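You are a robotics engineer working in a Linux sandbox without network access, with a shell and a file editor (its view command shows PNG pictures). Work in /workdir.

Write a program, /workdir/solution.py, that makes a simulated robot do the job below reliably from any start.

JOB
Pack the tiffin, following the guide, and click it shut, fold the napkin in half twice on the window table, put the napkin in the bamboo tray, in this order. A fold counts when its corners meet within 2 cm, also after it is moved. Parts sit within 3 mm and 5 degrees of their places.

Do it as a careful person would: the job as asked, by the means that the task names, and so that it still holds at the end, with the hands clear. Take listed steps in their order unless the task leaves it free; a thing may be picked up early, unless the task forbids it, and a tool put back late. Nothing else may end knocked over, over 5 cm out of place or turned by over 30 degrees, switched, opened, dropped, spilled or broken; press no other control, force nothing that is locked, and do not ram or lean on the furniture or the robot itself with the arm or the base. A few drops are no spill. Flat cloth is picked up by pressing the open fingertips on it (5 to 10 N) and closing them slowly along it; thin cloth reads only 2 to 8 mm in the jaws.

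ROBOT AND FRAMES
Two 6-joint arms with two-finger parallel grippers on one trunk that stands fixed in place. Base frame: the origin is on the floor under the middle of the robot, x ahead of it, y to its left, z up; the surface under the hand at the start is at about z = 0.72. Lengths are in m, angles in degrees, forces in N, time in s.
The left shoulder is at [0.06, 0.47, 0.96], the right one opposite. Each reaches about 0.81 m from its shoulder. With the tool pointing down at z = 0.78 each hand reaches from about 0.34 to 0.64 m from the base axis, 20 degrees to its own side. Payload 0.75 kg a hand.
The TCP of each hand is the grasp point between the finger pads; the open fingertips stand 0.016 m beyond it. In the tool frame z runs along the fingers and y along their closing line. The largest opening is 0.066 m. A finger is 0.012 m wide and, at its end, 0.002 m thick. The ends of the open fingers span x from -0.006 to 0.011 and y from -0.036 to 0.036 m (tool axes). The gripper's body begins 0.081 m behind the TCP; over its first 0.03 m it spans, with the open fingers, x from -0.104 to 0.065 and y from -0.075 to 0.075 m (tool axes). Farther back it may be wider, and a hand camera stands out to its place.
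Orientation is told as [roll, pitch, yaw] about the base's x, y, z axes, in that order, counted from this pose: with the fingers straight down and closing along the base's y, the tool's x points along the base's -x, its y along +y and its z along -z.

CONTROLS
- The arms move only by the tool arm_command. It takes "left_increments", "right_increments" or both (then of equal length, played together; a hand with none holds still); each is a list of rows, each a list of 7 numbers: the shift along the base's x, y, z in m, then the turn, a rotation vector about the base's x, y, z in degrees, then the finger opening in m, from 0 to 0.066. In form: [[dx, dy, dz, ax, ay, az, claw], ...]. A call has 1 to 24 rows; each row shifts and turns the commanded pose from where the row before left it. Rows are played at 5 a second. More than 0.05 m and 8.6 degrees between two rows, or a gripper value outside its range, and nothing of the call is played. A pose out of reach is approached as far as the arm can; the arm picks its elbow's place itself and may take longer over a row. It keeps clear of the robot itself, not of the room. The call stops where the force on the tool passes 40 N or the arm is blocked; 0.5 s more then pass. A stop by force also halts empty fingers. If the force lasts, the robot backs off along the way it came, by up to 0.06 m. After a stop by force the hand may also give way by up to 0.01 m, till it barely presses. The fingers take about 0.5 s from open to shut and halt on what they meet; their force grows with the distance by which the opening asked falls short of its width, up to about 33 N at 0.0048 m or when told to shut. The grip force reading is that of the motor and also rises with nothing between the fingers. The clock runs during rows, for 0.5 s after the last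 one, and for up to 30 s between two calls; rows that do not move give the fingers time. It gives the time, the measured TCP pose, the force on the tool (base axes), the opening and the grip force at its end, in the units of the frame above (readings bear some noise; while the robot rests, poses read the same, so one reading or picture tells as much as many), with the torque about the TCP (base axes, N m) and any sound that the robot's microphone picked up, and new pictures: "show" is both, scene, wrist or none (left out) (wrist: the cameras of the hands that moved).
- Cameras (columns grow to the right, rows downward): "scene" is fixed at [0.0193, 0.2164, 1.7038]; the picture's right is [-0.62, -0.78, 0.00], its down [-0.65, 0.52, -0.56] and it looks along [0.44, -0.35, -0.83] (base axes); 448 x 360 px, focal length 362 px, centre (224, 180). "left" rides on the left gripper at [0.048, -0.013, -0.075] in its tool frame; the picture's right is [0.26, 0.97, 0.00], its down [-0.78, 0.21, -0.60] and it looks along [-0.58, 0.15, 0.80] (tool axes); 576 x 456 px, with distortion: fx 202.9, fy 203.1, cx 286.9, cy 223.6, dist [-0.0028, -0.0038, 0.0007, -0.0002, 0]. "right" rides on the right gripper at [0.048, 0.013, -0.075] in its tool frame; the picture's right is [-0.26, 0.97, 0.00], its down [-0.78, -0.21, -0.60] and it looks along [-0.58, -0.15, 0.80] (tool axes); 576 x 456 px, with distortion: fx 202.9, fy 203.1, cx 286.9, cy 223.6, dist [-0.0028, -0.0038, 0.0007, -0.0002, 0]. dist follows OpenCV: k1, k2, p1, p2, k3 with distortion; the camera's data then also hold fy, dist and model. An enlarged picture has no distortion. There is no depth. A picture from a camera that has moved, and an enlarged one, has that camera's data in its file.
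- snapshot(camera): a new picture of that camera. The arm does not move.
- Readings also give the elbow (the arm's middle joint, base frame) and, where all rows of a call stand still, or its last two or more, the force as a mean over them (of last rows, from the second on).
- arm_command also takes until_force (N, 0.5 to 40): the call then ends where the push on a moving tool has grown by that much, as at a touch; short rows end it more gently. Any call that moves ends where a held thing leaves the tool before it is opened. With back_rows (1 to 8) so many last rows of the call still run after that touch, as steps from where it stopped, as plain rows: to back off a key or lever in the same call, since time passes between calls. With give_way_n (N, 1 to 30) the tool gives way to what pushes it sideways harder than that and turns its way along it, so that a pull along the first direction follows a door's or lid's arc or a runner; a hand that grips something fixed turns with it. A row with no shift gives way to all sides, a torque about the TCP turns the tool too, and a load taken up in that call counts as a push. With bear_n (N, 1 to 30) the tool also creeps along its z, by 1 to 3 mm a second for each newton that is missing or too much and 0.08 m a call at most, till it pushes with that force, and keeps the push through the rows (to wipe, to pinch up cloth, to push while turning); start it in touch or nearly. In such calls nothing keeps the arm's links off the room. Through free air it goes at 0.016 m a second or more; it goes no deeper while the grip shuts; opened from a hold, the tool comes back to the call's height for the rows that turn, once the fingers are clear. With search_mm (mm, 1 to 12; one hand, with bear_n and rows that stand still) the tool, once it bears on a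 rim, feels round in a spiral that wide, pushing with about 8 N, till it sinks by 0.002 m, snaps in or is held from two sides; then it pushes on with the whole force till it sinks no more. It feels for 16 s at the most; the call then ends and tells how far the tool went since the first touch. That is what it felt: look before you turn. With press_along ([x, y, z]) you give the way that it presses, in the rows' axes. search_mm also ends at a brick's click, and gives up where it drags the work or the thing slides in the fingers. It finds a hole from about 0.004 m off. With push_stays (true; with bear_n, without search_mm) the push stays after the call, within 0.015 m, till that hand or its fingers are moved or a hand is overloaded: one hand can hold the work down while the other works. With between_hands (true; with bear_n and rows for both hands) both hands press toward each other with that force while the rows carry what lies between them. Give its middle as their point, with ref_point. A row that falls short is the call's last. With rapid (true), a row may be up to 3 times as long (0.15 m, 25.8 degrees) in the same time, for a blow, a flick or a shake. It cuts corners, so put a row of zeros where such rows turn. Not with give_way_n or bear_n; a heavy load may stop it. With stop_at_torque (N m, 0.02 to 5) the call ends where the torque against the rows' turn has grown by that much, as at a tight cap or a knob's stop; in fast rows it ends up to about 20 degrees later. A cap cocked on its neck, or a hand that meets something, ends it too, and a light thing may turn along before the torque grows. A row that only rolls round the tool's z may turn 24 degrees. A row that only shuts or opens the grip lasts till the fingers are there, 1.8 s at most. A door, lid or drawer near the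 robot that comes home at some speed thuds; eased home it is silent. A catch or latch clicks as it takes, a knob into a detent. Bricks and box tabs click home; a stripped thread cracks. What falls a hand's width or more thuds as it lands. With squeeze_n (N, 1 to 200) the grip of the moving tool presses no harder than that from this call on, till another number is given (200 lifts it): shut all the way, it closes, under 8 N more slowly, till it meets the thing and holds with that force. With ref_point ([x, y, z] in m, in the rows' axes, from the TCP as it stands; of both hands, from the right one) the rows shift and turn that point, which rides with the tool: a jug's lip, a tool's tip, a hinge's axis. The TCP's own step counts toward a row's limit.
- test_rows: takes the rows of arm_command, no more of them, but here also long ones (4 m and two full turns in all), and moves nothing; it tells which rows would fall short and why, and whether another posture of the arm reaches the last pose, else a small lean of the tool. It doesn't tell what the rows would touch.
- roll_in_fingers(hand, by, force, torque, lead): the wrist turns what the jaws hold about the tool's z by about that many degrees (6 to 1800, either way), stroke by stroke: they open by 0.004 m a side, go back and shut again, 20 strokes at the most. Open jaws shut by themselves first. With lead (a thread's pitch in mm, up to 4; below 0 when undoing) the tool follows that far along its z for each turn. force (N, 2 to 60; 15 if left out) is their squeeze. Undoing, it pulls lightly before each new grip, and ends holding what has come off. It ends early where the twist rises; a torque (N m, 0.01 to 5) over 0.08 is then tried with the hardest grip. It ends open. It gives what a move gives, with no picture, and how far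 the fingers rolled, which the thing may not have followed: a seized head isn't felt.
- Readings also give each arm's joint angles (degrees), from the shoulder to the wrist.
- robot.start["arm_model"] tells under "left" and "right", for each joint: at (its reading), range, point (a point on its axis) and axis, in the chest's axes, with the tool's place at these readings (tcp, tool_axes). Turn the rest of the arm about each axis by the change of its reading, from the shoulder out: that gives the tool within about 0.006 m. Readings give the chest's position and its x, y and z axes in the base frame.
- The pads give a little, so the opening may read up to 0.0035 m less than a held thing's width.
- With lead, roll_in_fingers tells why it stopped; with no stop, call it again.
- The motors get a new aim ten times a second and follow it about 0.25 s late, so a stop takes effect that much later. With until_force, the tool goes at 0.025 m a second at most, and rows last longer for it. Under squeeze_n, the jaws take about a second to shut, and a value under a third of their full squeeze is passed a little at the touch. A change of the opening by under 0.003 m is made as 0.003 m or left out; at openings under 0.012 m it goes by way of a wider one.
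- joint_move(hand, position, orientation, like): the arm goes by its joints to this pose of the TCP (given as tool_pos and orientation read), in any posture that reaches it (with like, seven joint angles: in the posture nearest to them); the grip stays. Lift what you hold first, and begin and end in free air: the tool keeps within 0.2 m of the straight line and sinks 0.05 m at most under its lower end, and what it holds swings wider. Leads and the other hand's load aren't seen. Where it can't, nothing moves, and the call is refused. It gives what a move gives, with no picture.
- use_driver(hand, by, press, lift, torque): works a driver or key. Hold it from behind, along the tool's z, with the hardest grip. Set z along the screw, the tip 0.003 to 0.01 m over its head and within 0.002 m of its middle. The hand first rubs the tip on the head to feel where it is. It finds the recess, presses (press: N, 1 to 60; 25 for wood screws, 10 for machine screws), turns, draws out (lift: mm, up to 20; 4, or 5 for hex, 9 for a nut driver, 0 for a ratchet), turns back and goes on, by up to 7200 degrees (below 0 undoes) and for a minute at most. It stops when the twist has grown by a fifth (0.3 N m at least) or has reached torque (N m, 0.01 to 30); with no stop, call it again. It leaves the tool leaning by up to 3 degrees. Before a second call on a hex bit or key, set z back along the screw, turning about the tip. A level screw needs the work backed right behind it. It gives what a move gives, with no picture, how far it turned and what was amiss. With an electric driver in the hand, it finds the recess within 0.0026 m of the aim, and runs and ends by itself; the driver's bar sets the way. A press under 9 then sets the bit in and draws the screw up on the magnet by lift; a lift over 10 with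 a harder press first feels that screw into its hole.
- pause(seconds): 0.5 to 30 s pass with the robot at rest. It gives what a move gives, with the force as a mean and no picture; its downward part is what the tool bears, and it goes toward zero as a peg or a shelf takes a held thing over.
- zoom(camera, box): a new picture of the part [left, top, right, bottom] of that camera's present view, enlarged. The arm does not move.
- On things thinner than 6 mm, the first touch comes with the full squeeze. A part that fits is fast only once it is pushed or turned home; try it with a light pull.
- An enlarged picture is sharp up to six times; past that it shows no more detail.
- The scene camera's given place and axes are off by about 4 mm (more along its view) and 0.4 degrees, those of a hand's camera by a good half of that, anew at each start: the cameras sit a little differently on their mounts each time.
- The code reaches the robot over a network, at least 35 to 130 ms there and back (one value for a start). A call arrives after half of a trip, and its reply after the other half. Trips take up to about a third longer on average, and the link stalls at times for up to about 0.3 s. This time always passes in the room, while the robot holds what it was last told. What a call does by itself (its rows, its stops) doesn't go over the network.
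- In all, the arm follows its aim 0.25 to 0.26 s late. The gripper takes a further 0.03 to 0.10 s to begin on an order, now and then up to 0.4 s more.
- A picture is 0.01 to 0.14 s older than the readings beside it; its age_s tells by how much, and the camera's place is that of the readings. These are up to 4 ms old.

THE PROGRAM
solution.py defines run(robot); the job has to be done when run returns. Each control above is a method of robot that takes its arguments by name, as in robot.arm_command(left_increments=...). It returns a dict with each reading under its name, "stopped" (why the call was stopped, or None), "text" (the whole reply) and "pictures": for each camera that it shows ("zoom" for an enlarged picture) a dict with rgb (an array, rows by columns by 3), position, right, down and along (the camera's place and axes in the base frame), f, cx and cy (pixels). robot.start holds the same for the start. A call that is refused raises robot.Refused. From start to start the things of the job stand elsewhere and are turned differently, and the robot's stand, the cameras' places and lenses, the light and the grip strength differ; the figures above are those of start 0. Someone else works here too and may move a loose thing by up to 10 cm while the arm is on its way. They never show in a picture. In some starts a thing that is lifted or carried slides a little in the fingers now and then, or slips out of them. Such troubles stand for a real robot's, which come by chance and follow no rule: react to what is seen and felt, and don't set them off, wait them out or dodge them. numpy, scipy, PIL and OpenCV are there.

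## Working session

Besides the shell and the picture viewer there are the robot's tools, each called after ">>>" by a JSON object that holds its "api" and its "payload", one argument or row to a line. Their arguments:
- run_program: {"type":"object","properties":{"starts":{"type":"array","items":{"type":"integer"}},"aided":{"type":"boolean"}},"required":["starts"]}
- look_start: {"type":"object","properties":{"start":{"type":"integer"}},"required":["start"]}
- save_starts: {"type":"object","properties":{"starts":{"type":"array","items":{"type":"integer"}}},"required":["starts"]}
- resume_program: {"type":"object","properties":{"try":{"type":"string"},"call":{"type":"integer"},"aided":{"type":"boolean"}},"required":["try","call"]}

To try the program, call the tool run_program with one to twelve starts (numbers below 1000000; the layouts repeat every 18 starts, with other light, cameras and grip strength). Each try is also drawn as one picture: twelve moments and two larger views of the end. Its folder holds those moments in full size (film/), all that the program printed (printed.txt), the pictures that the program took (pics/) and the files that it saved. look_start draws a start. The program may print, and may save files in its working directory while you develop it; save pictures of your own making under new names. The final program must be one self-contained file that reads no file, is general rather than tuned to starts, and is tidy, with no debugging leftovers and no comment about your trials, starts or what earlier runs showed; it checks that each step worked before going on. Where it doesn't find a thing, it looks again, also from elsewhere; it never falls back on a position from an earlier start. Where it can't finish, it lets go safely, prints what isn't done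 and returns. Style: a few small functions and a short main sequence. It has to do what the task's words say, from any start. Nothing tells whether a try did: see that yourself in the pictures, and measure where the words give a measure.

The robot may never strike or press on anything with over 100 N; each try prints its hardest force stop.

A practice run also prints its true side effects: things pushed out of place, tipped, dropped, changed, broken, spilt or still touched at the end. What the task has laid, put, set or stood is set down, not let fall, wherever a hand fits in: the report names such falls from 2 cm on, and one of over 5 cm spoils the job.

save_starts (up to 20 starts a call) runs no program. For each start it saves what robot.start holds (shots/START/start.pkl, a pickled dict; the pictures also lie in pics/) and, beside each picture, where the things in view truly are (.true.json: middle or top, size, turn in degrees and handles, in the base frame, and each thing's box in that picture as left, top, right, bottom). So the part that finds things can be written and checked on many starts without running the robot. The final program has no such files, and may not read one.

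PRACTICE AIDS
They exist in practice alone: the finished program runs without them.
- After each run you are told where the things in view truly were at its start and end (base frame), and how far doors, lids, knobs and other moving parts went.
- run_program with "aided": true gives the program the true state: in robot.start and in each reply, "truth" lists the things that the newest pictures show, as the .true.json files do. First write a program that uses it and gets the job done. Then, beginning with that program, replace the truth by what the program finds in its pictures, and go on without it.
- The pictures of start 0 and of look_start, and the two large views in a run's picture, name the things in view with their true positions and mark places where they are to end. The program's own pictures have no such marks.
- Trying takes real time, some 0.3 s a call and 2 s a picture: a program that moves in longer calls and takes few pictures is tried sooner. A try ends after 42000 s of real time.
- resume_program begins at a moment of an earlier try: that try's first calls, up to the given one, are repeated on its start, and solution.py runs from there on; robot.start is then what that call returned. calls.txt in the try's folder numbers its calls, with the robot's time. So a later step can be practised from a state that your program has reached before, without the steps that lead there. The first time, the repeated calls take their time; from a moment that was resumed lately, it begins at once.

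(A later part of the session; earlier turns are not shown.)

>>> {"api": "run_program", "payload": {
  "starts": [3,5,7,10,6,13],
  "aided": true
}}

```text
start 3: the program ran to its end; ended at 208 s after 125 calls; force stops 0; side effects: none; picture: runs/042_start3/film.png
truly, at the start (base frame, m): yellow rice tin middle [0.53, -0.465, 0.752], turned -90.0 degrees; roti roll middle [0.294, -0.465, 0.739], turned 0.0 degrees; roti roll middle [0.354, -0.465, 0.739], turned 0.0 degrees; roti roll middle [0.426, -0.442, 0.739], turned 148.0 degrees; laddoo sweet middle [0.501, -0.255, 0.747], turned -90.0 degrees; laddoo sweet middle [0.501, -0.33, 0.747], turned -90.0 degrees; laddoo sweet middle [0.593, -0.206, 0.747], turned 36.0 degrees; laddoo sweet middle [0.569, -0.33, 0.747], turned -90.0 degrees; red tiffin tin middle [0.335, -0.602, 0.752], turned -90.0 degrees; green tiffin tin middle [0.42, -0.728, 0.755], turned -90.0 degrees; tiffin lid middle [0.52, -0.615, 0.744], turned -90.0 degrees; napkin middle [0.433, 0.092, 0.72], its own corners [[0.309, 0.237, 0.721], [0.288, -0.022, 0.721], [0.55, -0.046, 0.721], [0.571, 0.213, 0.722]], 100% lying open; window table top [0.605, -0.45, 0.72], turned -90.0 degrees; tray top [0.367, -0.265, 0.733], turned -88.0 degrees; bamboo tray middle [0.367, -0.265, 0.739], turned -88.0 degrees; blue board middle [0.435, -0.49, 0.724], turned -90.0 degrees
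truly, at the end (base frame, m): yellow rice tin middle [0.53, -0.465, 0.752], turned -90.0 degrees; roti roll middle [0.294, -0.465, 0.739], turned 0.0 degrees; roti roll middle [0.354, -0.465, 0.739], turned 0.0 degrees; roti roll middle [0.426, -0.442, 0.739], turned 148.0 degrees; laddoo sweet middle [0.501, -0.255, 0.747], turned -90.0 degrees; laddoo sweet middle [0.501, -0.33, 0.747], turned -90.0 degrees; laddoo sweet middle [0.593, -0.206, 0.747], turned 36.0 degrees; laddoo sweet middle [0.569, -0.33, 0.747], turned -90.0 degrees; red tiffin tin middle [0.335, -0.602, 0.752], turned -90.0 degrees; green tiffin tin middle [0.42, -0.728, 0.755], turned -90.0 degrees; tiffin lid middle [0.52, -0.615, 0.744], turned -90.0 degrees; napkin middle [0.35, -0.289, 0.747], its own corners [[0.369, -0.241, 0.734], [0.269, -0.292, 0.725], [0.438, -0.326, 0.739], [0.402, -0.306, 0.734]], 28% lying open; window table top [0.605, -0.45, 0.72], turned -90.0 degrees; tray top [0.367, -0.265, 0.733], turned -88.0 degrees; bamboo tray middle [0.367, -0.265, 0.739], turned -88.0 degrees; blue board middle [0.435, -0.49, 0.724], turned -90.0 degrees
CARRY (0.03, 0.004)
calib 285 0.25
calibL 401 0.08
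1 shut  [[-117, 110], [107, -119]] w [0.0019, 0.0015] hang [2] [-4] left [8, 4] [0, 3] MAX 9 t=112
   aim [-4, -4]
2 shut  [[131, -123, -108, 124]] w [0.0019] hang [[-13, -14, 17, 8]] left [[50, -53, -11, 15], [-15, 88, -48, -23]] MAX 146 t=166
3 shut  [[-49, -152, -106, -78]] w [0.0015] hang [[-19, -24, 13, 29]] left [[50, -1, -35, -15], [1, 101, -68, -32]] MAX 173 t=208

start 5: the program ran to its end; ended at 221 s after 121 calls; force stops 0; side effects: none; picture: runs/042_start5/film.png
truly, at the start (base frame, m): yellow rice tin middle [0.549, -0.444, 0.752], turned -105.0 degrees; roti roll middle [0.294, -0.465, 0.739], turned 0.0 degrees; roti roll middle [0.353, -0.445, 0.739], turned -95.0 degrees; roti roll middle [0.414, -0.465, 0.739], turned 0.0 degrees; laddoo sweet middle [0.514, -0.217, 0.747], turned 164.0 degrees; laddoo sweet middle [0.501, -0.33, 0.747], turned -90.0 degrees; laddoo sweet middle [0.569, -0.255, 0.747], turned -90.0 degrees; laddoo sweet middle [0.599, -0.312, 0.747], turned -76.0 degrees; red tiffin tin middle [0.335, -0.602, 0.752], turned -90.0 degrees; green tiffin tin middle [0.42, -0.728, 0.755], turned -90.0 degrees; tiffin lid middle [0.52, -0.615, 0.744], turned -90.0 degrees; napkin middle [0.371, 0.098, 0.72], its own corners [[0.254, 0.249, 0.721], [0.221, -0.009, 0.721], [0.481, -0.046, 0.721], [0.514, 0.212, 0.722]], 100% lying open; window table top [0.605, -0.45, 0.72], turned -90.0 degrees; tray top [0.367, -0.292, 0.733], turned -90.0 degrees; bamboo tray middle [0.367, -0.292, 0.739], turned -90.0 degrees; blue board middle [0.435, -0.49, 0.724], turned -90.0 degrees
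truly, at the end (base frame, m): yellow rice tin middle [0.549, -0.444, 0.752], turned -105.0 degrees; roti roll middle [0.294, -0.465, 0.739], turned 0.0 degrees; roti roll middle [0.353, -0.445, 0.739], turned -95.0 degrees; roti roll middle [0.414, -0.465, 0.739], turned 0.0 degrees; laddoo sweet middle [0.514, -0.217, 0.747], turned 164.0 degrees; laddoo sweet middle [0.501, -0.33, 0.747], turned -90.0 degrees; laddoo sweet middle [0.569, -0.255, 0.747], turned -90.0 degrees; laddoo sweet middle [0.599, -0.312, 0.747], turned -76.0 degrees; red tiffin tin middle [0.335, -0.602, 0.752], turned -90.0 degrees; green tiffin tin middle [0.42, -0.728, 0.755], turned -90.0 degrees; tiffin lid middle [0.52, -0.615, 0.744], turned -90.0 degrees; napkin middle [0.385, -0.306, 0.746], its own corners [[0.442, -0.328, 0.734], [0.344, -0.363, 0.733], [0.368, -0.379, 0.744], [0.446, -0.328, 0.745]], 25% lying open; window table top [0.605, -0.45, 0.72], turned -90.0 degrees; tray top [0.367, -0.292, 0.733], turned -90.0 degrees; bamboo tray middle [0.367, -0.292, 0.739], turned -90.0 degrees; blue board middle [0.435, -0.49, 0.724], turned -90.0 degrees
CARRY (0.045, 0.014)
calib 248 0.28
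calibL 439 0.11
1 shut  [[-104, 124], [114, -116]] w [0.0021, 0.0021] hang [-5] [22] left [2, -16] [30, -17] MAX 35 t=115
   aim [2, 5]
2 shut [[(6.1, 14)], [(3.5, 6)]] [[132, -106, -126, 102]] w [0.0016] hang [[-14, -15, 6, 22]] left [[55, -68, -2, 14], [54, 57, -78, -33]] MAX 150 t=174
3 shut  [[-7, -102, -121, -88]] w [0.0019] hang [[-9, -6, 14, -1]] left [[22, -13, -29, 22], [-42, 56, 32, -46]] MAX 109 t=220

start 7: the program ran to its end; ended at 214 s after 125 calls; force stops 0; side effects: none; picture: runs/042_start7/film.png
truly, at the start (base frame, m): yellow rice tin middle [0.525, -0.463, 0.752], turned -90.0 degrees; roti roll middle [0.289, -0.462, 0.739], turned 0.0 degrees; roti roll middle [0.339, -0.478, 0.739], turned -157.0 degrees; roti roll middle [0.409, -0.462, 0.739], turned 0.0 degrees; laddoo sweet middle [0.497, -0.253, 0.747], turned -90.0 degrees; laddoo sweet middle [0.497, -0.328, 0.747], turned -90.0 degrees; laddoo sweet middle [0.565, -0.253, 0.747], turned -90.0 degrees; laddoo sweet middle [0.565, -0.328, 0.747], turned -90.0 degrees; red tiffin tin middle [0.329, -0.599, 0.752], turned -90.0 degrees; green tiffin tin middle [0.414, -0.725, 0.755], turned -90.0 degrees; tiffin lid middle [0.514, -0.613, 0.744], turned -90.0 degrees; napkin middle [0.403, 0.103, 0.72], its own corners [[0.305, 0.267, 0.721], [0.24, 0.015, 0.721], [0.494, -0.054, 0.721], [0.559, 0.198, 0.722]], 100% lying open; window table top [0.605, -0.45, 0.72], turned -90.0 degrees; tray top [0.363, -0.289, 0.733], turned -90.0 degrees; blue board middle [0.43, -0.488, 0.724], turned -90.0 degrees; bamboo tray middle [0.363, -0.289, 0.739], turned -90.0 degrees
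truly, at the end (base frame, m): yellow rice tin middle [0.525, -0.463, 0.752], turned -90.0 degrees; roti roll middle [0.289, -0.462, 0.739], turned 0.0 degrees; roti roll middle [0.339, -0.478, 0.739], turned -157.0 degrees; roti roll middle [0.409, -0.462, 0.739], turned 0.0 degrees; laddoo sweet middle [0.497, -0.253, 0.747], turned -90.0 degrees; laddoo sweet middle [0.497, -0.328, 0.747], turned -90.0 degrees; laddoo sweet middle [0.565, -0.253, 0.747], turned -90.0 degrees; laddoo sweet middle [0.565, -0.328, 0.747], turned -90.0 degrees; red tiffin tin middle [0.329, -0.599, 0.752], turned -90.0 degrees; green tiffin tin middle [0.414, -0.725, 0.755], turned -90.0 degrees; tiffin lid middle [0.514, -0.613, 0.744], turned -90.0 degrees; napkin middle [0.353, -0.311, 0.745], its own corners [[0.388, -0.27, 0.734], [0.311, -0.333, 0.734], [0.454, -0.278, 0.734], [0.393, -0.285, 0.734]], 28% lying open; window table top [0.605, -0.45, 0.72], turned -90.0 degrees; tray top [0.363, -0.289, 0.733], turned -90.0 degrees; bamboo tray middle [0.363, -0.289, 0.739], turned -90.0 degrees; blue board middle [0.43, -0.488, 0.724], turned -90.0 degrees
CARRY (0.04, 0.03)
calib 262 0.25
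calibL 437 0.11
1 shut  [[-112, 115], [111, -119]] w [0.0019, 0.0019] hang [-1] [-5] left [3, 1] [-1, -1] MAX 3 t=111
   aim [1, 1]
2 shut  [[132, -123, -113, 120]] w [0.0019] hang [[-15, -16, 19, 14]] left [[44, -75, -7, 38], [77, 6, -44, -38]] MAX 138 t=165
3 shut  [[-89, -160, -63, -35]] w [0.0026] hang [[-49, -51, 55, 44]] left [[21, -42, 13, 7], [-1, 76, -68, -7]] MAX 153 t=214

start 10: the program ran to its end; ended at 233 s after 133 calls; force stops 0; side effects: none; picture: runs/042_start10/film.png
truly, at the start (base frame, m): yellow rice tin middle [0.535, -0.452, 0.752], turned -88.0 degrees; roti roll middle [0.299, -0.459, 0.739], turned 2.0 degrees; roti roll middle [0.359, -0.457, 0.739], turned 2.0 degrees; roti roll middle [0.406, -0.439, 0.739], turned 9.0 degrees; laddoo sweet middle [0.5, -0.243, 0.747], turned -88.0 degrees; laddoo sweet middle [0.512, -0.302, 0.747], turned 120.0 degrees; laddoo sweet middle [0.584, -0.214, 0.747], turned -130.0 degrees; laddoo sweet middle [0.574, -0.297, 0.747], turned 79.0 degrees; red tiffin tin middle [0.343, -0.595, 0.752], turned -88.0 degrees; green tiffin tin middle [0.432, -0.718, 0.755], turned -88.0 degrees; tiffin lid middle [0.529, -0.603, 0.744], turned -88.0 degrees; napkin middle [0.437, 0.136, 0.72], its own corners [[0.295, 0.264, 0.721], [0.307, 0.004, 0.721], [0.57, 0.013, 0.721], [0.558, 0.272, 0.722]], 100% lying open; window table top [0.605, -0.45, 0.72], turned -90.0 degrees; tray top [0.367, -0.284, 0.733], turned -88.0 degrees; blue board middle [0.44, -0.48, 0.724], turned -88.0 degrees; bamboo tray middle [0.367, -0.284, 0.739], turned -88.0 degrees
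truly, at the end (base frame, m): yellow rice tin middle [0.535, -0.452, 0.752], turned -88.0 degrees; roti roll middle [0.299, -0.459, 0.739], turned 2.0 degrees; roti roll middle [0.359, -0.457, 0.739], turned 2.0 degrees; roti roll middle [0.406, -0.439, 0.739], turned 9.0 degrees; laddoo sweet middle [0.5, -0.243, 0.747], turned -88.0 degrees; laddoo sweet middle [0.512, -0.302, 0.747], turned 120.0 degrees; laddoo sweet middle [0.584, -0.214, 0.747], turned -130.0 degrees; laddoo sweet middle [0.574, -0.297, 0.747], turned 79.0 degrees; red tiffin tin middle [0.343, -0.595, 0.752], turned -88.0 degrees; green tiffin tin middle [0.432, -0.718, 0.755], turned -88.0 degrees; tiffin lid middle [0.529, -0.603, 0.744], turned -88.0 degrees; napkin middle [0.378, -0.309, 0.748], its own corners [[0.291, -0.335, 0.734], [0.432, -0.319, 0.734], [0.375, -0.358, 0.74], [0.377, -0.354, 0.735]], 29% lying open; window table top [0.605, -0.45, 0.72], turned -90.0 degrees; tray top [0.367, -0.284, 0.733], turned -88.0 degrees; bamboo tray middle [0.367, -0.284, 0.739], turned -88.0 degrees; blue board middle [0.44, -0.48, 0.724], turned -88.0 degrees
CARRY (0.03, 0.004)
calib 281 0.26
calibL 480 0.2
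1 shut  [[-106, 122], [107, -124]] w [0.0022, 0.0018] hang [-2] [-4] left [7, 0] [-1, -1] MAX 7 t=135
   aim [5, 3]
2 shut [[(4.4, 4)], [(1.8, 28)]] [[120, -131, -112, 112]] w [0.0018] hang [[-15, -16, 16, 13]] left [[44, -56, 3, 9], [143, -75, -27, -42]] MAX 240 t=189
3 shut  [[-38, -179, -111, -105]] w [0.0022] hang [[-13, -13, 7, 20]] left [[7, 23, -16, -12], [78, -63, -6, -8]] MAX 142 t=233

start 6: the program ran to its end; ended at 218 s after 132 calls; force stops 0; side effects: none; picture: runs/042_start6/film.png
truly, at the start (base frame, m): yellow rice tin middle [0.53, -0.465, 0.752], turned -90.0 degrees; roti roll middle [0.301, -0.484, 0.739], turned -146.0 degrees; roti roll middle [0.354, -0.465, 0.739], turned 0.0 degrees; roti roll middle [0.414, -0.465, 0.739], turned 0.0 degrees; laddoo sweet middle [0.501, -0.255, 0.747], turned -90.0 degrees; laddoo sweet middle [0.501, -0.33, 0.747], turned -90.0 degrees; laddoo sweet middle [0.569, -0.255, 0.747], turned -90.0 degrees; laddoo sweet middle [0.569, -0.33, 0.747], turned -90.0 degrees; red tiffin tin middle [0.335, -0.602, 0.752], turned -90.0 degrees; green tiffin tin middle [0.42, -0.728, 0.755], turned -90.0 degrees; tiffin lid middle [0.52, -0.615, 0.744], turned -90.0 degrees; napkin middle [0.429, 0.079, 0.72], its own corners [[0.319, 0.235, 0.721], [0.274, -0.021, 0.721], [0.532, -0.07, 0.721], [0.577, 0.185, 0.722]], 100% lying open; window table top [0.605, -0.45, 0.72], turned -90.0 degrees; tray top [0.367, -0.292, 0.733], turned -90.0 degrees; bamboo tray middle [0.367, -0.292, 0.739], turned -90.0 degrees; blue board middle [0.435, -0.49, 0.724], turned -90.0 degrees
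truly, at the end (base frame, m): yellow rice tin middle [0.53, -0.465, 0.752], turned -90.0 degrees; roti roll middle [0.301, -0.484, 0.739], turned -146.0 degrees; roti roll middle [0.354, -0.465, 0.739], turned 0.0 degrees; roti roll middle [0.414, -0.465, 0.739], turned 0.0 degrees; laddoo sweet middle [0.501, -0.255, 0.747], turned -90.0 degrees; laddoo sweet middle [0.501, -0.33, 0.747], turned -90.0 degrees; laddoo sweet middle [0.569, -0.255, 0.747], turned -90.0 degrees; laddoo sweet middle [0.569, -0.33, 0.747], turned -90.0 degrees; red tiffin tin middle [0.335, -0.602, 0.752], turned -90.0 degrees; green tiffin tin middle [0.42, -0.728, 0.755], turned -90.0 degrees; tiffin lid middle [0.52, -0.615, 0.744], turned -90.0 degrees; napkin middle [0.373, -0.283, 0.739], its own corners [[0.456, -0.338, 0.734], [0.43, -0.338, 0.735], [0.447, -0.315, 0.739], [0.435, -0.316, 0.733]], 27% lying open; window table top [0.605, -0.45, 0.72], turned -90.0 degrees; tray top [0.367, -0.292, 0.733], turned -90.0 degrees; bamboo tray middle [0.367, -0.292, 0.739], turned -90.0 degrees; blue board middle [0.435, -0.49, 0.724], turned -90.0 degrees
CARRY (0.045, 0.014)
calib 248 0.24
calibL 434 0.09
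1 shut  [[-113, 114], [113, -117]] w [0.0017, 0.002] hang [1] [-5] left [13, 0] [1, -1] MAX 13 t=117
   aim [1, 0]
2 shut  [[126, -123, -115, 110]] w [0.0024] hang [[-16, 2, 12, 3]] left [[-14, 0, 6, 7], [2, 16, -5, -14]] MAX 31 t=171
3 shut  [[-105, -97, -76, -77]] w [0.0023] hang [[-6, -5, 20, -8]] left [[-11, -11, 12, 11], [-14, 12, -5, 7]] MAX 30 t=218

start 13: the program ran to its end; ended at 233 s after 145 calls; force stops 0; side effects: none; picture: runs/042_start13/film.png
truly, at the start (base frame, m): yellow rice tin middle [0.53, -0.465, 0.752], turned -90.0 degrees; roti roll middle [0.294, -0.465, 0.739], turned 0.0 degrees; roti roll middle [0.354, -0.465, 0.739], turned 0.0 degrees; roti roll middle [0.398, -0.461, 0.739], turned -180.0 degrees; laddoo sweet middle [0.577, -0.2, 0.747], turned -72.0 degrees; laddoo sweet middle [0.501, -0.33, 0.747], turned -90.0 degrees; laddoo sweet middle [0.569, -0.255, 0.747], turned -90.0 degrees; laddoo sweet middle [0.566, -0.317, 0.747], turned 123.0 degrees; red tiffin tin middle [0.335, -0.602, 0.752], turned -90.0 degrees; green tiffin tin middle [0.42, -0.728, 0.755], turned -90.0 degrees; tiffin lid middle [0.52, -0.615, 0.744], turned -90.0 degrees; napkin middle [0.478, 0.127, 0.72], its own corners [[0.337, 0.256, 0.721], [0.347, -0.004, 0.721], [0.609, 0.002, 0.721], [0.6, 0.262, 0.722]], 100% lying open; window table top [0.605, -0.45, 0.72], turned -90.0 degrees; tray top [0.367, -0.292, 0.733], turned -90.0 degrees; bamboo tray middle [0.367, -0.292, 0.739], turned -90.0 degrees; blue board middle [0.435, -0.49, 0.724], turned -90.0 degrees
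truly, at the end (base frame, m): yellow rice tin middle [0.53, -0.465, 0.752], turned -90.0 degrees; roti roll middle [0.294, -0.465, 0.739], turned 0.0 degrees; roti roll middle [0.354, -0.465, 0.739], turned 0.0 degrees; roti roll middle [0.398, -0.461, 0.739], turned -180.0 degrees; laddoo sweet middle [0.577, -0.2, 0.747], turned -72.0 degrees; laddoo sweet middle [0.501, -0.33, 0.747], turned -90.0 degrees; laddoo sweet middle [0.569, -0.255, 0.747], turned -90.0 degrees; laddoo sweet middle [0.566, -0.317, 0.747], turned 123.0 degrees; red tiffin tin middle [0.335, -0.602, 0.752], turned -90.0 degrees; green tiffin tin middle [0.42, -0.728, 0.755], turned -90.0 degrees; tiffin lid middle [0.52, -0.615, 0.744], turned -90.0 degrees; napkin middle [0.363, -0.302, 0.743], its own corners [[0.435, -0.382, 0.733], [0.366, -0.35, 0.761], [0.45, -0.307, 0.734], [0.411, -0.361, 0.734]], 29% lying open; window table top [0.605, -0.45, 0.72], turned -90.0 degrees; tray top [0.367, -0.292, 0.733], turned -90.0 degrees; bamboo tray middle [0.367, -0.292, 0.739], turned -90.0 degrees; blue board middle [0.435, -0.49, 0.724], turned -90.0 degrees
CARRY (0.04, 0.03)
calib 263 0.25
calibL 437 0.12
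1 shut [[(3.3, 6), (7.2, 22)], [(3.3, 6), (1.8, 23)]] [[-110, 120], [101, -92]] w [0.0018, 0.0018] hang [-10] [-5] left [9, -1] [5, -4] MAX 9 t=135
   aim [4, 2]
2 shut  [[120, -124, -120, 110]] w [0.0021] hang [[-17, -17, 24, 11]] left [[3, -25, 11, 11], [6, 29, -36, 0]] MAX 75 t=189
3 shut  [[-95, -108, -73, -87]] w [0.0021] hang [[-18, 11, 43, -35]] left [[-32, 0, 43, -11], [-20, 49, -35, 5]] MAX 98 t=233
```

```bash
cd /workdir
python3 mont.py 6 320 runs/042_start{3,7,6}/z_0[2-5]*.png; python3 - <<'E'
import sys; sys.path.insert(0,'/workdir')
from off import *
ims=[]
for s in (3,7,6):
    ims+=[f'runs/042_start{s}/z_02_left.png',f'runs/042_start{s}/z_03_hang.png',f'runs/042_start{s}/z_05_left.png']
    d=load(f'runs/042_start{s}/state.pkl',s); k=[i for i,v in enumerate(d.views) if v.tag=='pressed'][2]
    for v in d.views[k:k+3]: ims.append(np.uint8(np.clip(v.rgb,0,255))[60:340,110:460])
mont(ims,cols=6,w=330)
E
```

```text
(no output)
```

View /workdir/v/a.png

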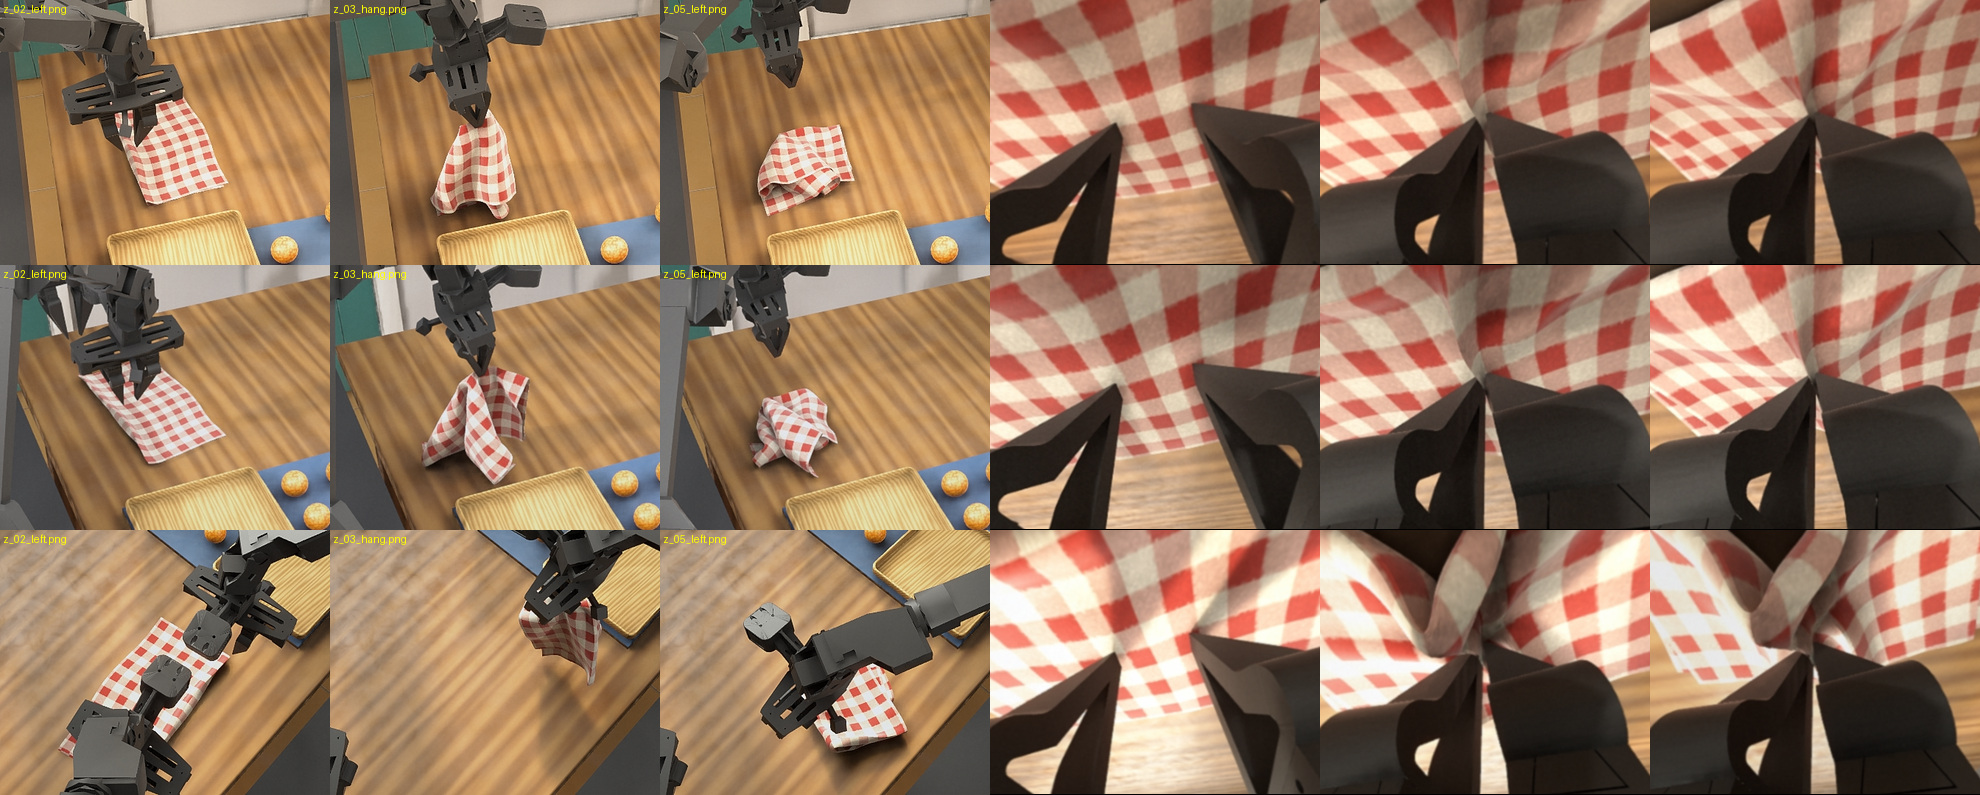

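```bash
cd /workdir
cp runs/042_start7/state.pkl data/s42_7.pkl; sed -n '58,78p' runs/042_start7/calls.txt
cat > t17.py <<'E'
def hold(A,w,n,**o): return play({A:[[0]*6+[x] for x in w]},bear_n=n,press_along=[0,0,-1],**o)
def lens(d):
    d.scene(P(.4,.03,.74),.2); c=corners(d); return np.array([np.linalg.norm(c[0]-c[1]),np.linalg.norm(c[2]-c[3])])
def touch(d,p,yaw,w,n):
    R=d.R; R.opening=w; pos,rot=R.reaching(p,hand_pose(yaw),yaw); creep=0.004*unit(at(pos-R.shoulder,0))
    for h in(.035,.014): settle({R:(pos-creep+h*UP,rot)},h/8)
    play({R:[[*-creep/9,0,0,0,w]]*9},bear_n=n,press_along=[0,0,-1]); play({R:[levelling(R)]+[[0]*6+[w]]*2},bear_n=n,press_along=[0,0,-1]); return pos,rot
def frame(d):
    d.scene(P(.4,.03,.74),.2); c=np.array([mine(d,k) for k in corners(d)]); e=unit(c[0]+c[3]-c[1]-c[2]); return at(c.mean(0),.7215),e,np.cross(UP,e)
def run(robot):
    d=Dev(robot,'/workdir/data/s42_7.pkl'); L,R=d.L,d.R; m=lambda v:(np.array(v)*1e3).round().astype(int).tolist()
    R.move(*R.reaching(P(.4,0,.85),hand_pose(0)))
    for w,n,off in((.048,9,0),(.04,18,-.065),(.056,9,-.0325),(.048,18,.0325),(.04,9,-.0325),(.056,18,0)):
        o,e,inn=frame(d); l0=lens(d); p=o+.049*inn+(off-.002)*e
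        pos,rot=touch(d,p,bearing(e)-np.pi/2,w,n); out=[m((R.tip-p)@e),round(float(np.degrees(R.rot[2,1])),1)]
        for a,b in((0,.012),(.012,.028)):
            hold(R,np.linspace(w-a,w-b,5)[1:].tolist()+[w-b],n); out.append(m(l0-lens(d)))
        v=d.look(R); hold(R,np.linspace(w-.028,w,6)[1:].tolist()+[w],n); out.append(m(l0-lens(d))); print(w,n,off,out)
        settle({R:(pos+.04*UP,rot)},.01)
    d.save()
E
cat t_common.py t17.py > t.py; ./build.sh t.py
```

```text
58 106.9 s arm_command
59 107.0 s zoom
60 108.2 s arm_command
61 111.0 s arm_command
62 111.0 s zoom
63 115.4 s arm_command
64 119.3 s arm_command
65 119.4 s snapshot
66 123.0 s arm_command
67 123.1 s snapshot
68 127.3 s arm_command
69 130.3 s arm_command
70 130.4 s snapshot
71 132.3 s arm_command
72 133.1 s arm_command
73 133.9 s arm_command
74 134.7 s arm_command
75 135.5 s arm_command
76 136.2 s arm_command
77 137.0 s arm_command
78 139.4 s arm_command
```

>>> {"api": "resume_program", "payload": {
  "try": "042_start7",
  "call": 68,
  "aided": true
}}

```text
start 7: the program ran to its end; ended at 232 s after 110 calls; force stops 0; side effects: none; picture: runs/043_start7/film.png
truly, at the start (base frame, m): yellow rice tin middle [0.525, -0.463, 0.752], turned -90.0 degrees; roti roll middle [0.289, -0.462, 0.739], turned 0.0 degrees; roti roll middle [0.339, -0.478, 0.739], turned -157.0 degrees; roti roll middle [0.409, -0.462, 0.739], turned 0.0 degrees; laddoo sweet middle [0.497, -0.253, 0.747], turned -90.0 degrees; laddoo sweet middle [0.497, -0.328, 0.747], turned -90.0 degrees; laddoo sweet middle [0.565, -0.253, 0.747], turned -90.0 degrees; laddoo sweet middle [0.565, -0.328, 0.747], turned -90.0 degrees; red tiffin tin middle [0.329, -0.599, 0.752], turned -90.0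 degrees; green tiffin tin middle [0.414, -0.725, 0.755], turned -90.0 degrees; tiffin lid middle [0.514, -0.613, 0.744], turned -90.0 degrees; napkin middle [0.403, 0.103, 0.72], its own corners [[0.305, 0.267, 0.721], [0.24, 0.015, 0.721], [0.494, -0.054, 0.721], [0.559, 0.198, 0.722]], 100% lying open; window table top [0.605, -0.45, 0.72], turned -90.0 degrees; tray top [0.363, -0.289, 0.733], turned -90.0 degrees; blue board middle [0.43, -0.488, 0.724], turned -90.0 degrees; bamboo tray middle [0.363, -0.289, 0.739], turned -90.0 degrees
truly, at the end (base frame, m): yellow rice tin middle [0.525, -0.463, 0.752], turned -90.0 degrees; roti roll middle [0.289, -0.462, 0.739], turned 0.0 degrees; roti roll middle [0.339, -0.478, 0.739], turned -157.0 degrees; roti roll middle [0.409, -0.462, 0.739], turned 0.0 degrees; laddoo sweet middle [0.497, -0.253, 0.747], turned -90.0 degrees; laddoo sweet middle [0.497, -0.328, 0.747], turned -90.0 degrees; laddoo sweet middle [0.565, -0.253, 0.747], turned -90.0 degrees; laddoo sweet middle [0.565, -0.328, 0.747], turned -90.0 degrees; red tiffin tin middle [0.329, -0.599, 0.752], turned -90.0 degrees; green tiffin tin middle [0.414, -0.725, 0.755], turned -90.0 degrees; tiffin lid middle [0.514, -0.613, 0.744], turned -90.0 degrees; napkin middle [0.367, 0.0, 0.723], its own corners [[0.417, 0.126, 0.722], [0.449, -0.093, 0.721], [0.452, -0.097, 0.722], [0.417, 0.121, 0.724]], 49% lying open; window table top [0.605, -0.45, 0.72], turned -90.0 degrees; tray top [0.363, -0.289, 0.733], turned -90.0 degrees; bamboo tray middle [0.363, -0.289, 0.739], turned -90.0 degrees
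0.048 9 0 [1, 0.3, [13, 12], [33, 32], [5, 6]]
0.04 18 -0.065 [0, 0.5, [7, 7], [27, 24], [18, 18]]
0.056 9 -0.0325 [0, 0.2, [9, 8], [26, 26], [1, 1]]
0.048 18 0.0325 [3, 0.1, [4, 4], [26, 26], [13, 14]]
0.04 9 -0.0325 [0, 0.4, [-4, -3], [1, 7], [-11, -7]]
0.056 18 0 [3, 0.2, [3, 2], [24, 22], [-2, -5]]
```

```bash
cd /workdir
cat > t18.py <<'E'
def hold(A,w,n,**o): return play({A:[[0]*6+[x] for x in w]},bear_n=n,press_along=[0,0,-1],**o)
def lens(d):
    d.scene(P(.4,.03,.74),.2); c=corners(d); return np.array([np.linalg.norm(c[0]-c[1]),np.linalg.norm(c[2]-c[3])])
def touch(d,p,yaw,w,n):
    R=d.R; R.opening=w; pos,rot=R.reaching(p,hand_pose(yaw),yaw); creep=0.004*unit(at(pos-R.shoulder,0))
    for h in(.035,.014): settle({R:(pos-creep+h*UP,rot)},h/8)
    play({R:[[*-creep/9,0,0,0,w]]*9},bear_n=n,press_along=[0,0,-1]); play({R:[levelling(R)]+[[0]*6+[w]]*2},bear_n=n,press_along=[0,0,-1]); return pos,rot
def frame(d):
    d.scene(P(.4,.03,.74),.2); c=np.array([mine(d,k) for k in corners(d)]); e=unit(c[0]+c[3]-c[1]-c[2]); return at(c.mean(0),.7215),e,np.cross(UP,e)
def side(d,tag,e):
    d.look(d.R,tag); d.scene(P(.4,.03,.74),.2); c=np.array([mine(d,k) for k in corners(d)]); print(tag,d.R.width,d.R.squeeze,((c-d.R.tip)@e*1e3).round(),'z',round(d.R.tip[2]*1e3,1),d.R.reply['stopped'] or '')
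def run(robot):
    d=Dev(robot,'/workdir/data/s42_7.pkl'); L,R=d.L,d.R; napkin_hooks(d); d.stage=2
    R.move(*R.reaching(P(.4,0,.85),hand_pose(0)))
    w,n,low,depth=.048,9,2,.06
    o,e,inn=frame(d); p=o+depth*inn-.002*e; yaw=bearing(e)-np.pi/2
    pos,rot=touch(d,p,yaw,w,n); side(d,'pressed',e)
    hold(R,np.linspace(w,w-.028,8)[1:].tolist()+[w-.028],n); side(d,'half',e)
    hold(R,[w-.028]*8,low); side(d,'eased',e)
    hold(R,[.016,.012,0,0,0],low); side(d,'shut',e); R.opening=0
    drape({R:(np.zeros(3),rot)},yaw+np.pi/2,P(.35,.04,TABLE_Z),np.pi/2,.15)
    d.save()
E
cat t_common.py t_naph.py t18.py > t.py; ./build.sh t.py
cat > sheet.py <<'E'
"""sheet.py run_folder start cols w : z_ pictures + tagged hand views"""
import sys,glob
from off import *
f=sys.argv[1]; d=load(f+'/state.pkl',int(f.split('start')[1])); first=int(sys.argv[4]) if len(sys.argv)>4 else 0
ims=[np.uint8(np.clip(v.rgb,0,255))[20:380,60:510] for v in d.views[first:] if v.tag]+sorted(glob.glob(f+'/z_*.png'))
mont(ims,cols=int(sys.argv[2]),w=int(sys.argv[3]))
E
```

```text
(no output)
```

>>> {"api": "resume_program", "payload": {
  "try": "042_start7",
  "call": 68,
  "aided": true
}}

```text
start 7: the program ran to its end; ended at 160 s after 31 calls; force stops 0; side effects: none; picture: runs/044_start7/film.png
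truly, at the start (base frame, m): yellow rice tin middle [0.525, -0.463, 0.752], turned -90.0 degrees; roti roll middle [0.289, -0.462, 0.739], turned 0.0 degrees; roti roll middle [0.339, -0.478, 0.739], turned -157.0 degrees; roti roll middle [0.409, -0.462, 0.739], turned 0.0 degrees; laddoo sweet middle [0.497, -0.253, 0.747], turned -90.0 degrees; laddoo sweet middle [0.497, -0.328, 0.747], turned -90.0 degrees; laddoo sweet middle [0.565, -0.253, 0.747], turned -90.0 degrees; laddoo sweet middle [0.565, -0.328, 0.747], turned -90.0 degrees; red tiffin tin middle [0.329, -0.599, 0.752], turned -90.0 degrees; green tiffin tin middle [0.414, -0.725, 0.755], turned -90.0 degrees; tiffin lid middle [0.514, -0.613, 0.744], turned -90.0 degrees; napkin middle [0.403, 0.103, 0.72], its own corners [[0.305, 0.267, 0.721], [0.24, 0.015, 0.721], [0.494, -0.054, 0.721], [0.559, 0.198, 0.722]], 100% lying open; window table top [0.605, -0.45, 0.72], turned -90.0 degrees; tray top [0.363, -0.289, 0.733], turned -90.0 degrees; blue board middle [0.43, -0.488, 0.724], turned -90.0 degrees; bamboo tray middle [0.363, -0.289, 0.739], turned -90.0 degrees
truly, at the end (base frame, m): yellow rice tin middle [0.525, -0.463, 0.752], turned -90.0 degrees; roti roll middle [0.289, -0.462, 0.739], turned 0.0 degrees; roti roll middle [0.339, -0.478, 0.739], turned -157.0 degrees; roti roll middle [0.409, -0.462, 0.739], turned 0.0 degrees; laddoo sweet middle [0.497, -0.253, 0.747], turned -90.0 degrees; laddoo sweet middle [0.497, -0.328, 0.747], turned -90.0 degrees; laddoo sweet middle [0.565, -0.253, 0.747], turned -90.0 degrees; laddoo sweet middle [0.565, -0.328, 0.747], turned -90.0 degrees; red tiffin tin middle [0.329, -0.599, 0.752], turned -90.0 degrees; green tiffin tin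 middle [0.414, -0.725, 0.755], turned -90.0 degrees; tiffin lid middle [0.514, -0.613, 0.744], turned -90.0 degrees; napkin middle [0.335, -0.031, 0.732], its own corners [[0.304, -0.008, 0.721], [0.34, -0.133, 0.721], [0.368, -0.065, 0.734], [0.369, -0.064, 0.72]], 27% lying open; window table top [0.605, -0.45, 0.72], turned -90.0 degrees; tray top [0.363, -0.289, 0.733], turned -90.0 degrees; bamboo tray middle [0.363, -0.289, 0.739], turned -90.0 degrees
pressed 0.0477 0.0 [ 133. -127. -127.  132.] z 721.6 
half 0.0189 0.9 [ 123. -115. -114.  121.] z 721.5 
eased 0.0185 0.1 [ 122. -114. -114.  121.] z 721.5 
shut 0.0089 23.3 [ 122. -111. -109.  115.] z 721.5 
w [0.0085] hang [[-13, -14, 26, 2]] left [[60, -66, 3, 4], [41, 5, -23, -24]] MAX 130 t=160
```

```bash
cd /workdir; python3 sheet.py runs/044_start7 4 400
```

```text
(no output)
```

View /workdir/v/a.png

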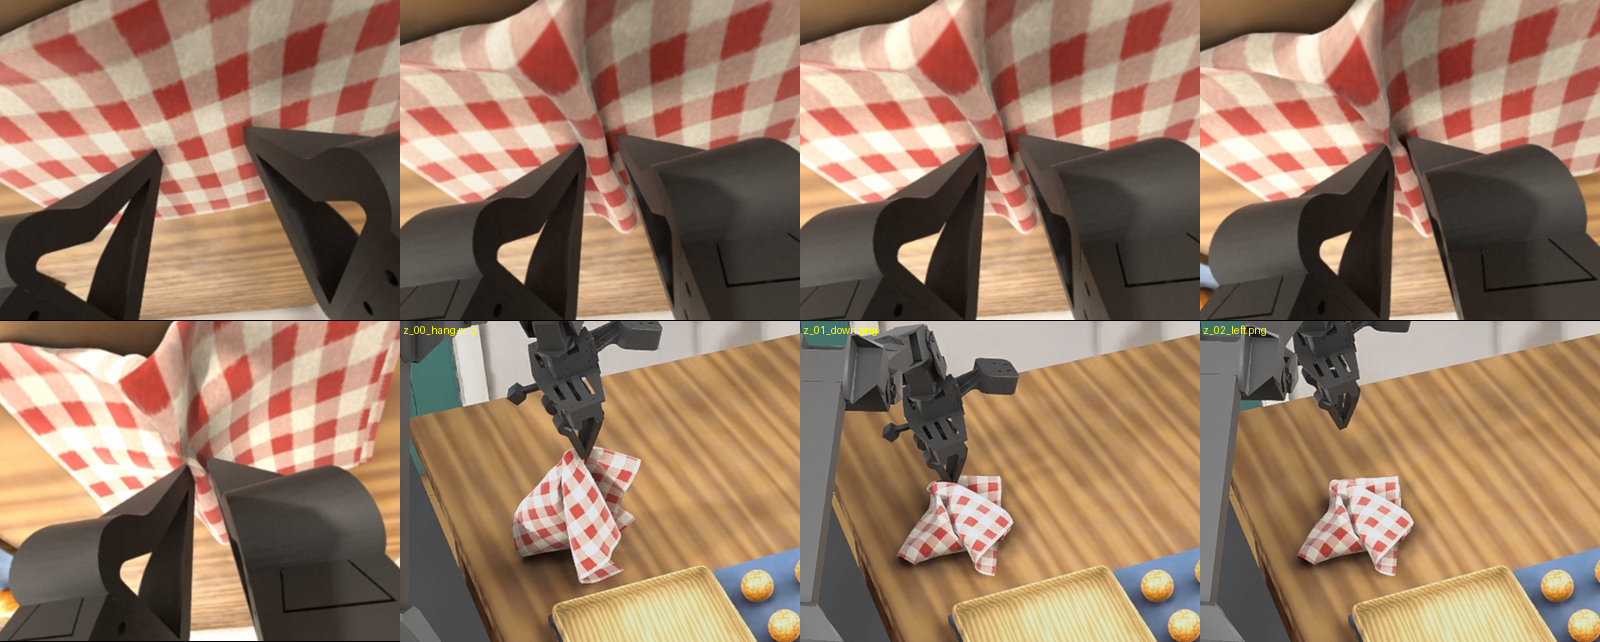

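```bash
cd /workdir
python3 - <<'E'
s=open('t18.py').read()
s=s[:s.index("    w,n,low,depth")]+'''    w,n,w2,up,depth=.062,9,.018,.006,.06
    o,e,inn=frame(d); p=o+depth*inn-.002*e; yaw=bearing(e)-np.pi/2
    pos,rot=touch(d,p,yaw,w,n); side(d,'pressed',e); p0=R.pos
    hold(R,np.linspace(w,w2,11)[1:].tolist()+[w2],n); side(d,'half',e); R.opening=w2
    R.move(p0+up*UP,rot,within=.0012); side(d,'raised',e)
    R.grip(0,2); side(d,'shut',e)
    drape({R:(np.zeros(3),rot)},yaw+np.pi/2,P(.35,.04,TABLE_Z),np.pi/2,.15)
    d.save()
'''
open('t18.py','w').write(s)
E
cat t_common.py t_naph.py t18.py > t.py; ./build.sh t.py
```

```text
(no output)
```

>>> {"api": "resume_program", "payload": {
  "try": "042_start7",
  "call": 68,
  "aided": true
}}

```text
start 7: the program ran to its end; ended at 165 s after 36 calls; force stops 0; side effects: none; picture: runs/045_start7/film.png
truly, at the start (base frame, m): yellow rice tin middle [0.525, -0.463, 0.752], turned -90.0 degrees; roti roll middle [0.289, -0.462, 0.739], turned 0.0 degrees; roti roll middle [0.339, -0.478, 0.739], turned -157.0 degrees; roti roll middle [0.409, -0.462, 0.739], turned 0.0 degrees; laddoo sweet middle [0.497, -0.253, 0.747], turned -90.0 degrees; laddoo sweet middle [0.497, -0.328, 0.747], turned -90.0 degrees; laddoo sweet middle [0.565, -0.253, 0.747], turned -90.0 degrees; laddoo sweet middle [0.565, -0.328, 0.747], turned -90.0 degrees; red tiffin tin middle [0.329, -0.599, 0.752], turned -90.0 degrees; green tiffin tin middle [0.414, -0.725, 0.755], turned -90.0 degrees; tiffin lid middle [0.514, -0.613, 0.744], turned -90.0 degrees; napkin middle [0.403, 0.103, 0.72], its own corners [[0.305, 0.267, 0.721], [0.24, 0.015, 0.721], [0.494, -0.054, 0.721], [0.559, 0.198, 0.722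]], 100% lying open; window table top [0.605, -0.45, 0.72], turned -90.0 degrees; tray top [0.363, -0.289, 0.733], turned -90.0 degrees; blue board middle [0.43, -0.488, 0.724], turned -90.0 degrees; bamboo tray middle [0.363, -0.289, 0.739], turned -90.0 degrees
truly, at the end (base frame, m): yellow rice tin middle [0.525, -0.463, 0.752], turned -90.0 degrees; roti roll middle [0.289, -0.462, 0.739], turned 0.0 degrees; roti roll middle [0.339, -0.478, 0.739], turned -157.0 degrees; roti roll middle [0.409, -0.462, 0.739], turned 0.0 degrees; laddoo sweet middle [0.497, -0.253, 0.747], turned -90.0 degrees; laddoo sweet middle [0.497, -0.328, 0.747], turned -90.0 degrees; laddoo sweet middle [0.565, -0.253, 0.747], turned -90.0 degrees; laddoo sweet middle [0.565, -0.328, 0.747], turned -90.0 degrees; red tiffin tin middle [0.329, -0.599, 0.752], turned -90.0 degrees; green tiffin tin middle [0.414, -0.725, 0.755], turned -90.0 degrees; tiffin lid middle [0.514, -0.613, 0.744], turned -90.0 degrees; napkin middle [0.339, 0.004, 0.724], its own corners [[0.404, -0.061, 0.721], [0.398, -0.065, 0.721], [0.407, -0.053, 0.723], [0.399, -0.051, 0.721]], 28% lying open; window table top [0.605, -0.45, 0.72], turned -90.0 degrees; tray top [0.363, -0.289, 0.733], turned -90.0 degrees; bamboo tray middle [0.363, -0.289, 0.739], turned -90.0 degrees
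pressed 0.0614 0.0 [ 133. -126. -127.  132.] z 721.4 
half 0.0181 2.6 [ 116. -111. -101.  111.] z 721.5 
raised 0.017 0.1 [ 113. -115. -105.  106.] z 728.0 
shut 0.0022 31.8 [ 112. -114.  -98.  101.] z 725.3 
w [0.0022] hang [[-7, -5, 11, 3]] left [[-4, -8, 4, 6], [-2, 4, -5, 3]] MAX 15 t=164
```

```bash
cd /workdir; python3 sheet.py runs/045_start7 4 400
```

```text
(no output)
```

View /workdir/v/a.png

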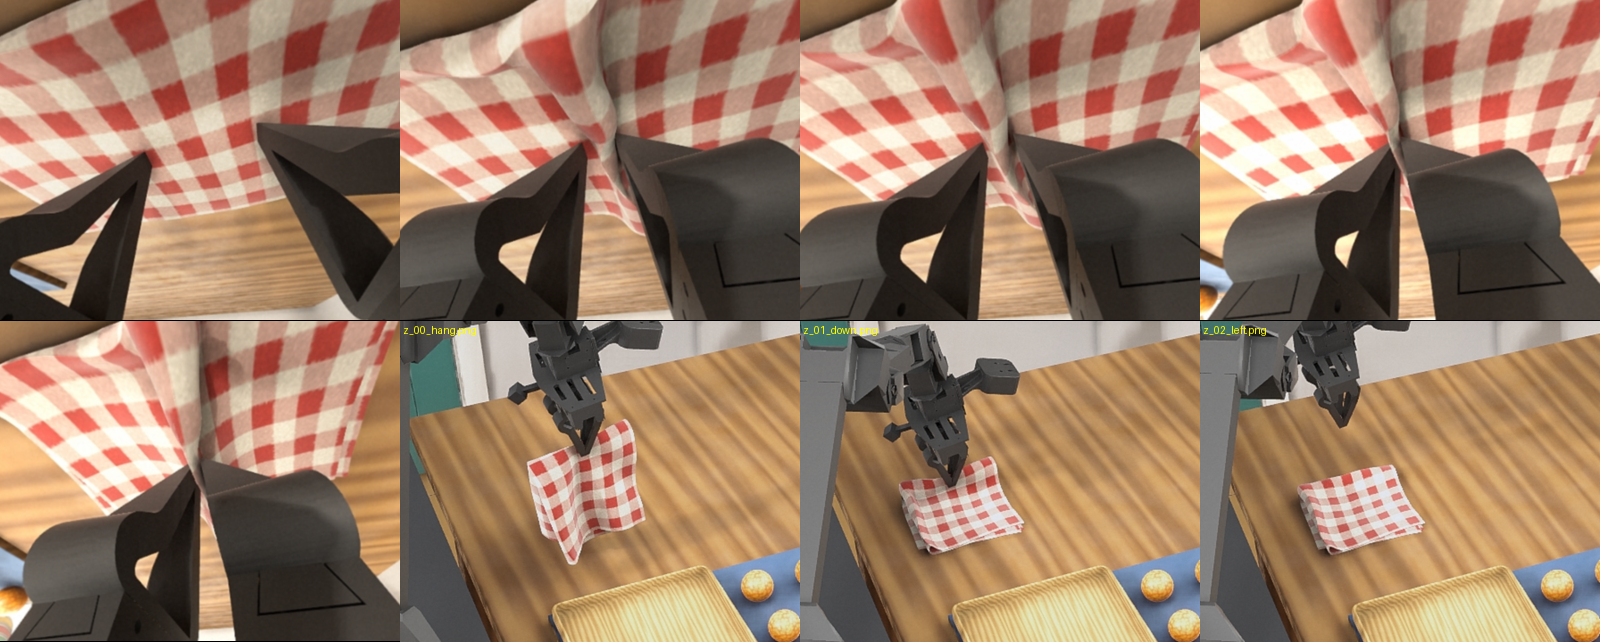

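```bash
cd /workdir
python3 - <<'E'
s=open('src/70_napkin.py').read()
a=s.index('def pinch(poses):'); b=s.index('def carry(')
s=s[:a]+'''def pinch(poses, rise=0.006):
    """Press the open fingertips on the cloth at these poses, push up a ridge, and take that by its faces."""
    press = dict(bear_n=9, press_along=[0, 0, -1])
    creep = {arm: 0.004 * unit(at(pos - arm.shoulder, 0)) for arm, (pos, _) in poses.items()}
    for height in (0.035, 0.014):
        settle({arm: (pos - creep[arm] + height * UP, rot) for arm, (pos, rot) in poses.items()}, height / 8)
    play({arm: [[*-creep[arm] / 9, 0, 0, 0, arm.opening]] * 9 for arm in poses}, **press)
    play({arm: [levelling(arm)] + [[0] * 6 + [arm.opening]] * 2 for arm in poses}, **press)
    DEBUG("pressed", poses)
    raised = {arm: (arm.pos + rise * UP, rot) for arm, (_, rot) in poses.items()}
    play({arm: [[0] * 6 + [w] for w in (*np.linspace(arm.opening, RIDGE, 11)[1:], RIDGE)] for arm in poses}, **press)
    DEBUG("closed", poses)
    for arm in poses:
        arm.opening = RIDGE
    settle(raised, 0.0015)
    DEBUG("closed", poses)
    play({arm: [[0] * 6 + [w] for w in (RIDGE / 2, 0)] for arm in poses})
    for arm in poses:
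        arm.opening = 0.0
    DEBUG("shut", poses)


'''+s[b:]
s=s.replace("PINCH, INSET, SLACK = 0.04, 0.03, 0.002\nHANGING = (NAPKIN - PINCH) / 2","PINCH, RIDGE, INSET, SLACK = 0.062, 0.018, 0.03, 0.002")
s=s.replace("def drape(holds, ahead, end, toward, run):","def drape(holds, ahead, end, toward, run, length=0.108):").replace("HANGING","length")
s=s.replace("left.opening = right.opening = PINCH","left.opening = right.opening = FIRST")
s=s.replace("np.pi / 2, 0.15)\n","np.pi / 2, 0.15)\n").replace("[0, 0.045, 0], np.pi / 2, 0.15)","[0, 0.055 - CARRY[1], 0], np.pi / 2, 0.15, 0.11 - CARRY[1])")
open('src/70_napkin.py','w').write(s)
s=open('t_naph.py').read()
s=s.replace("[[(round(A.width*1e3,1),round(A.squeeze)) for A in a[0]]]","[[round(A.tip[2]*1e3-720,1) for A in a[0]]]")
open('t_naph.py','w').write(s)
E
cat > t16.py <<'E'
def run(robot):
    d=Dev(robot); L,R=d.L,d.R; hook(d); c=d.true('napkin')[0]['centre']; k=int(1e3*c[0]+1e3*c[1])%3
    globals().update(CARRY=((.04,.012),(.062,.024),(.05,.033))[k],FIRST=.062 if c[1]<.1 else .044); print('CARRY',CARRY,'FIRST',FIRST)
    try:
        L.move(P(.3,.3,.95)); d.calib(); calibL(d); napkin_steps(d,(1,2,3))
    except Trouble as e: print('TROUBLE',e)
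    finally: d.save()
E
cat t_common.py t_naph.py t16.py > t.py; ./build.sh t.py; for y in .3; do YAW=$y DRY=1 python3 dry.py 8 2>&1| tail -1; done
```

```text
dry ok 177.20000000000005 80
```

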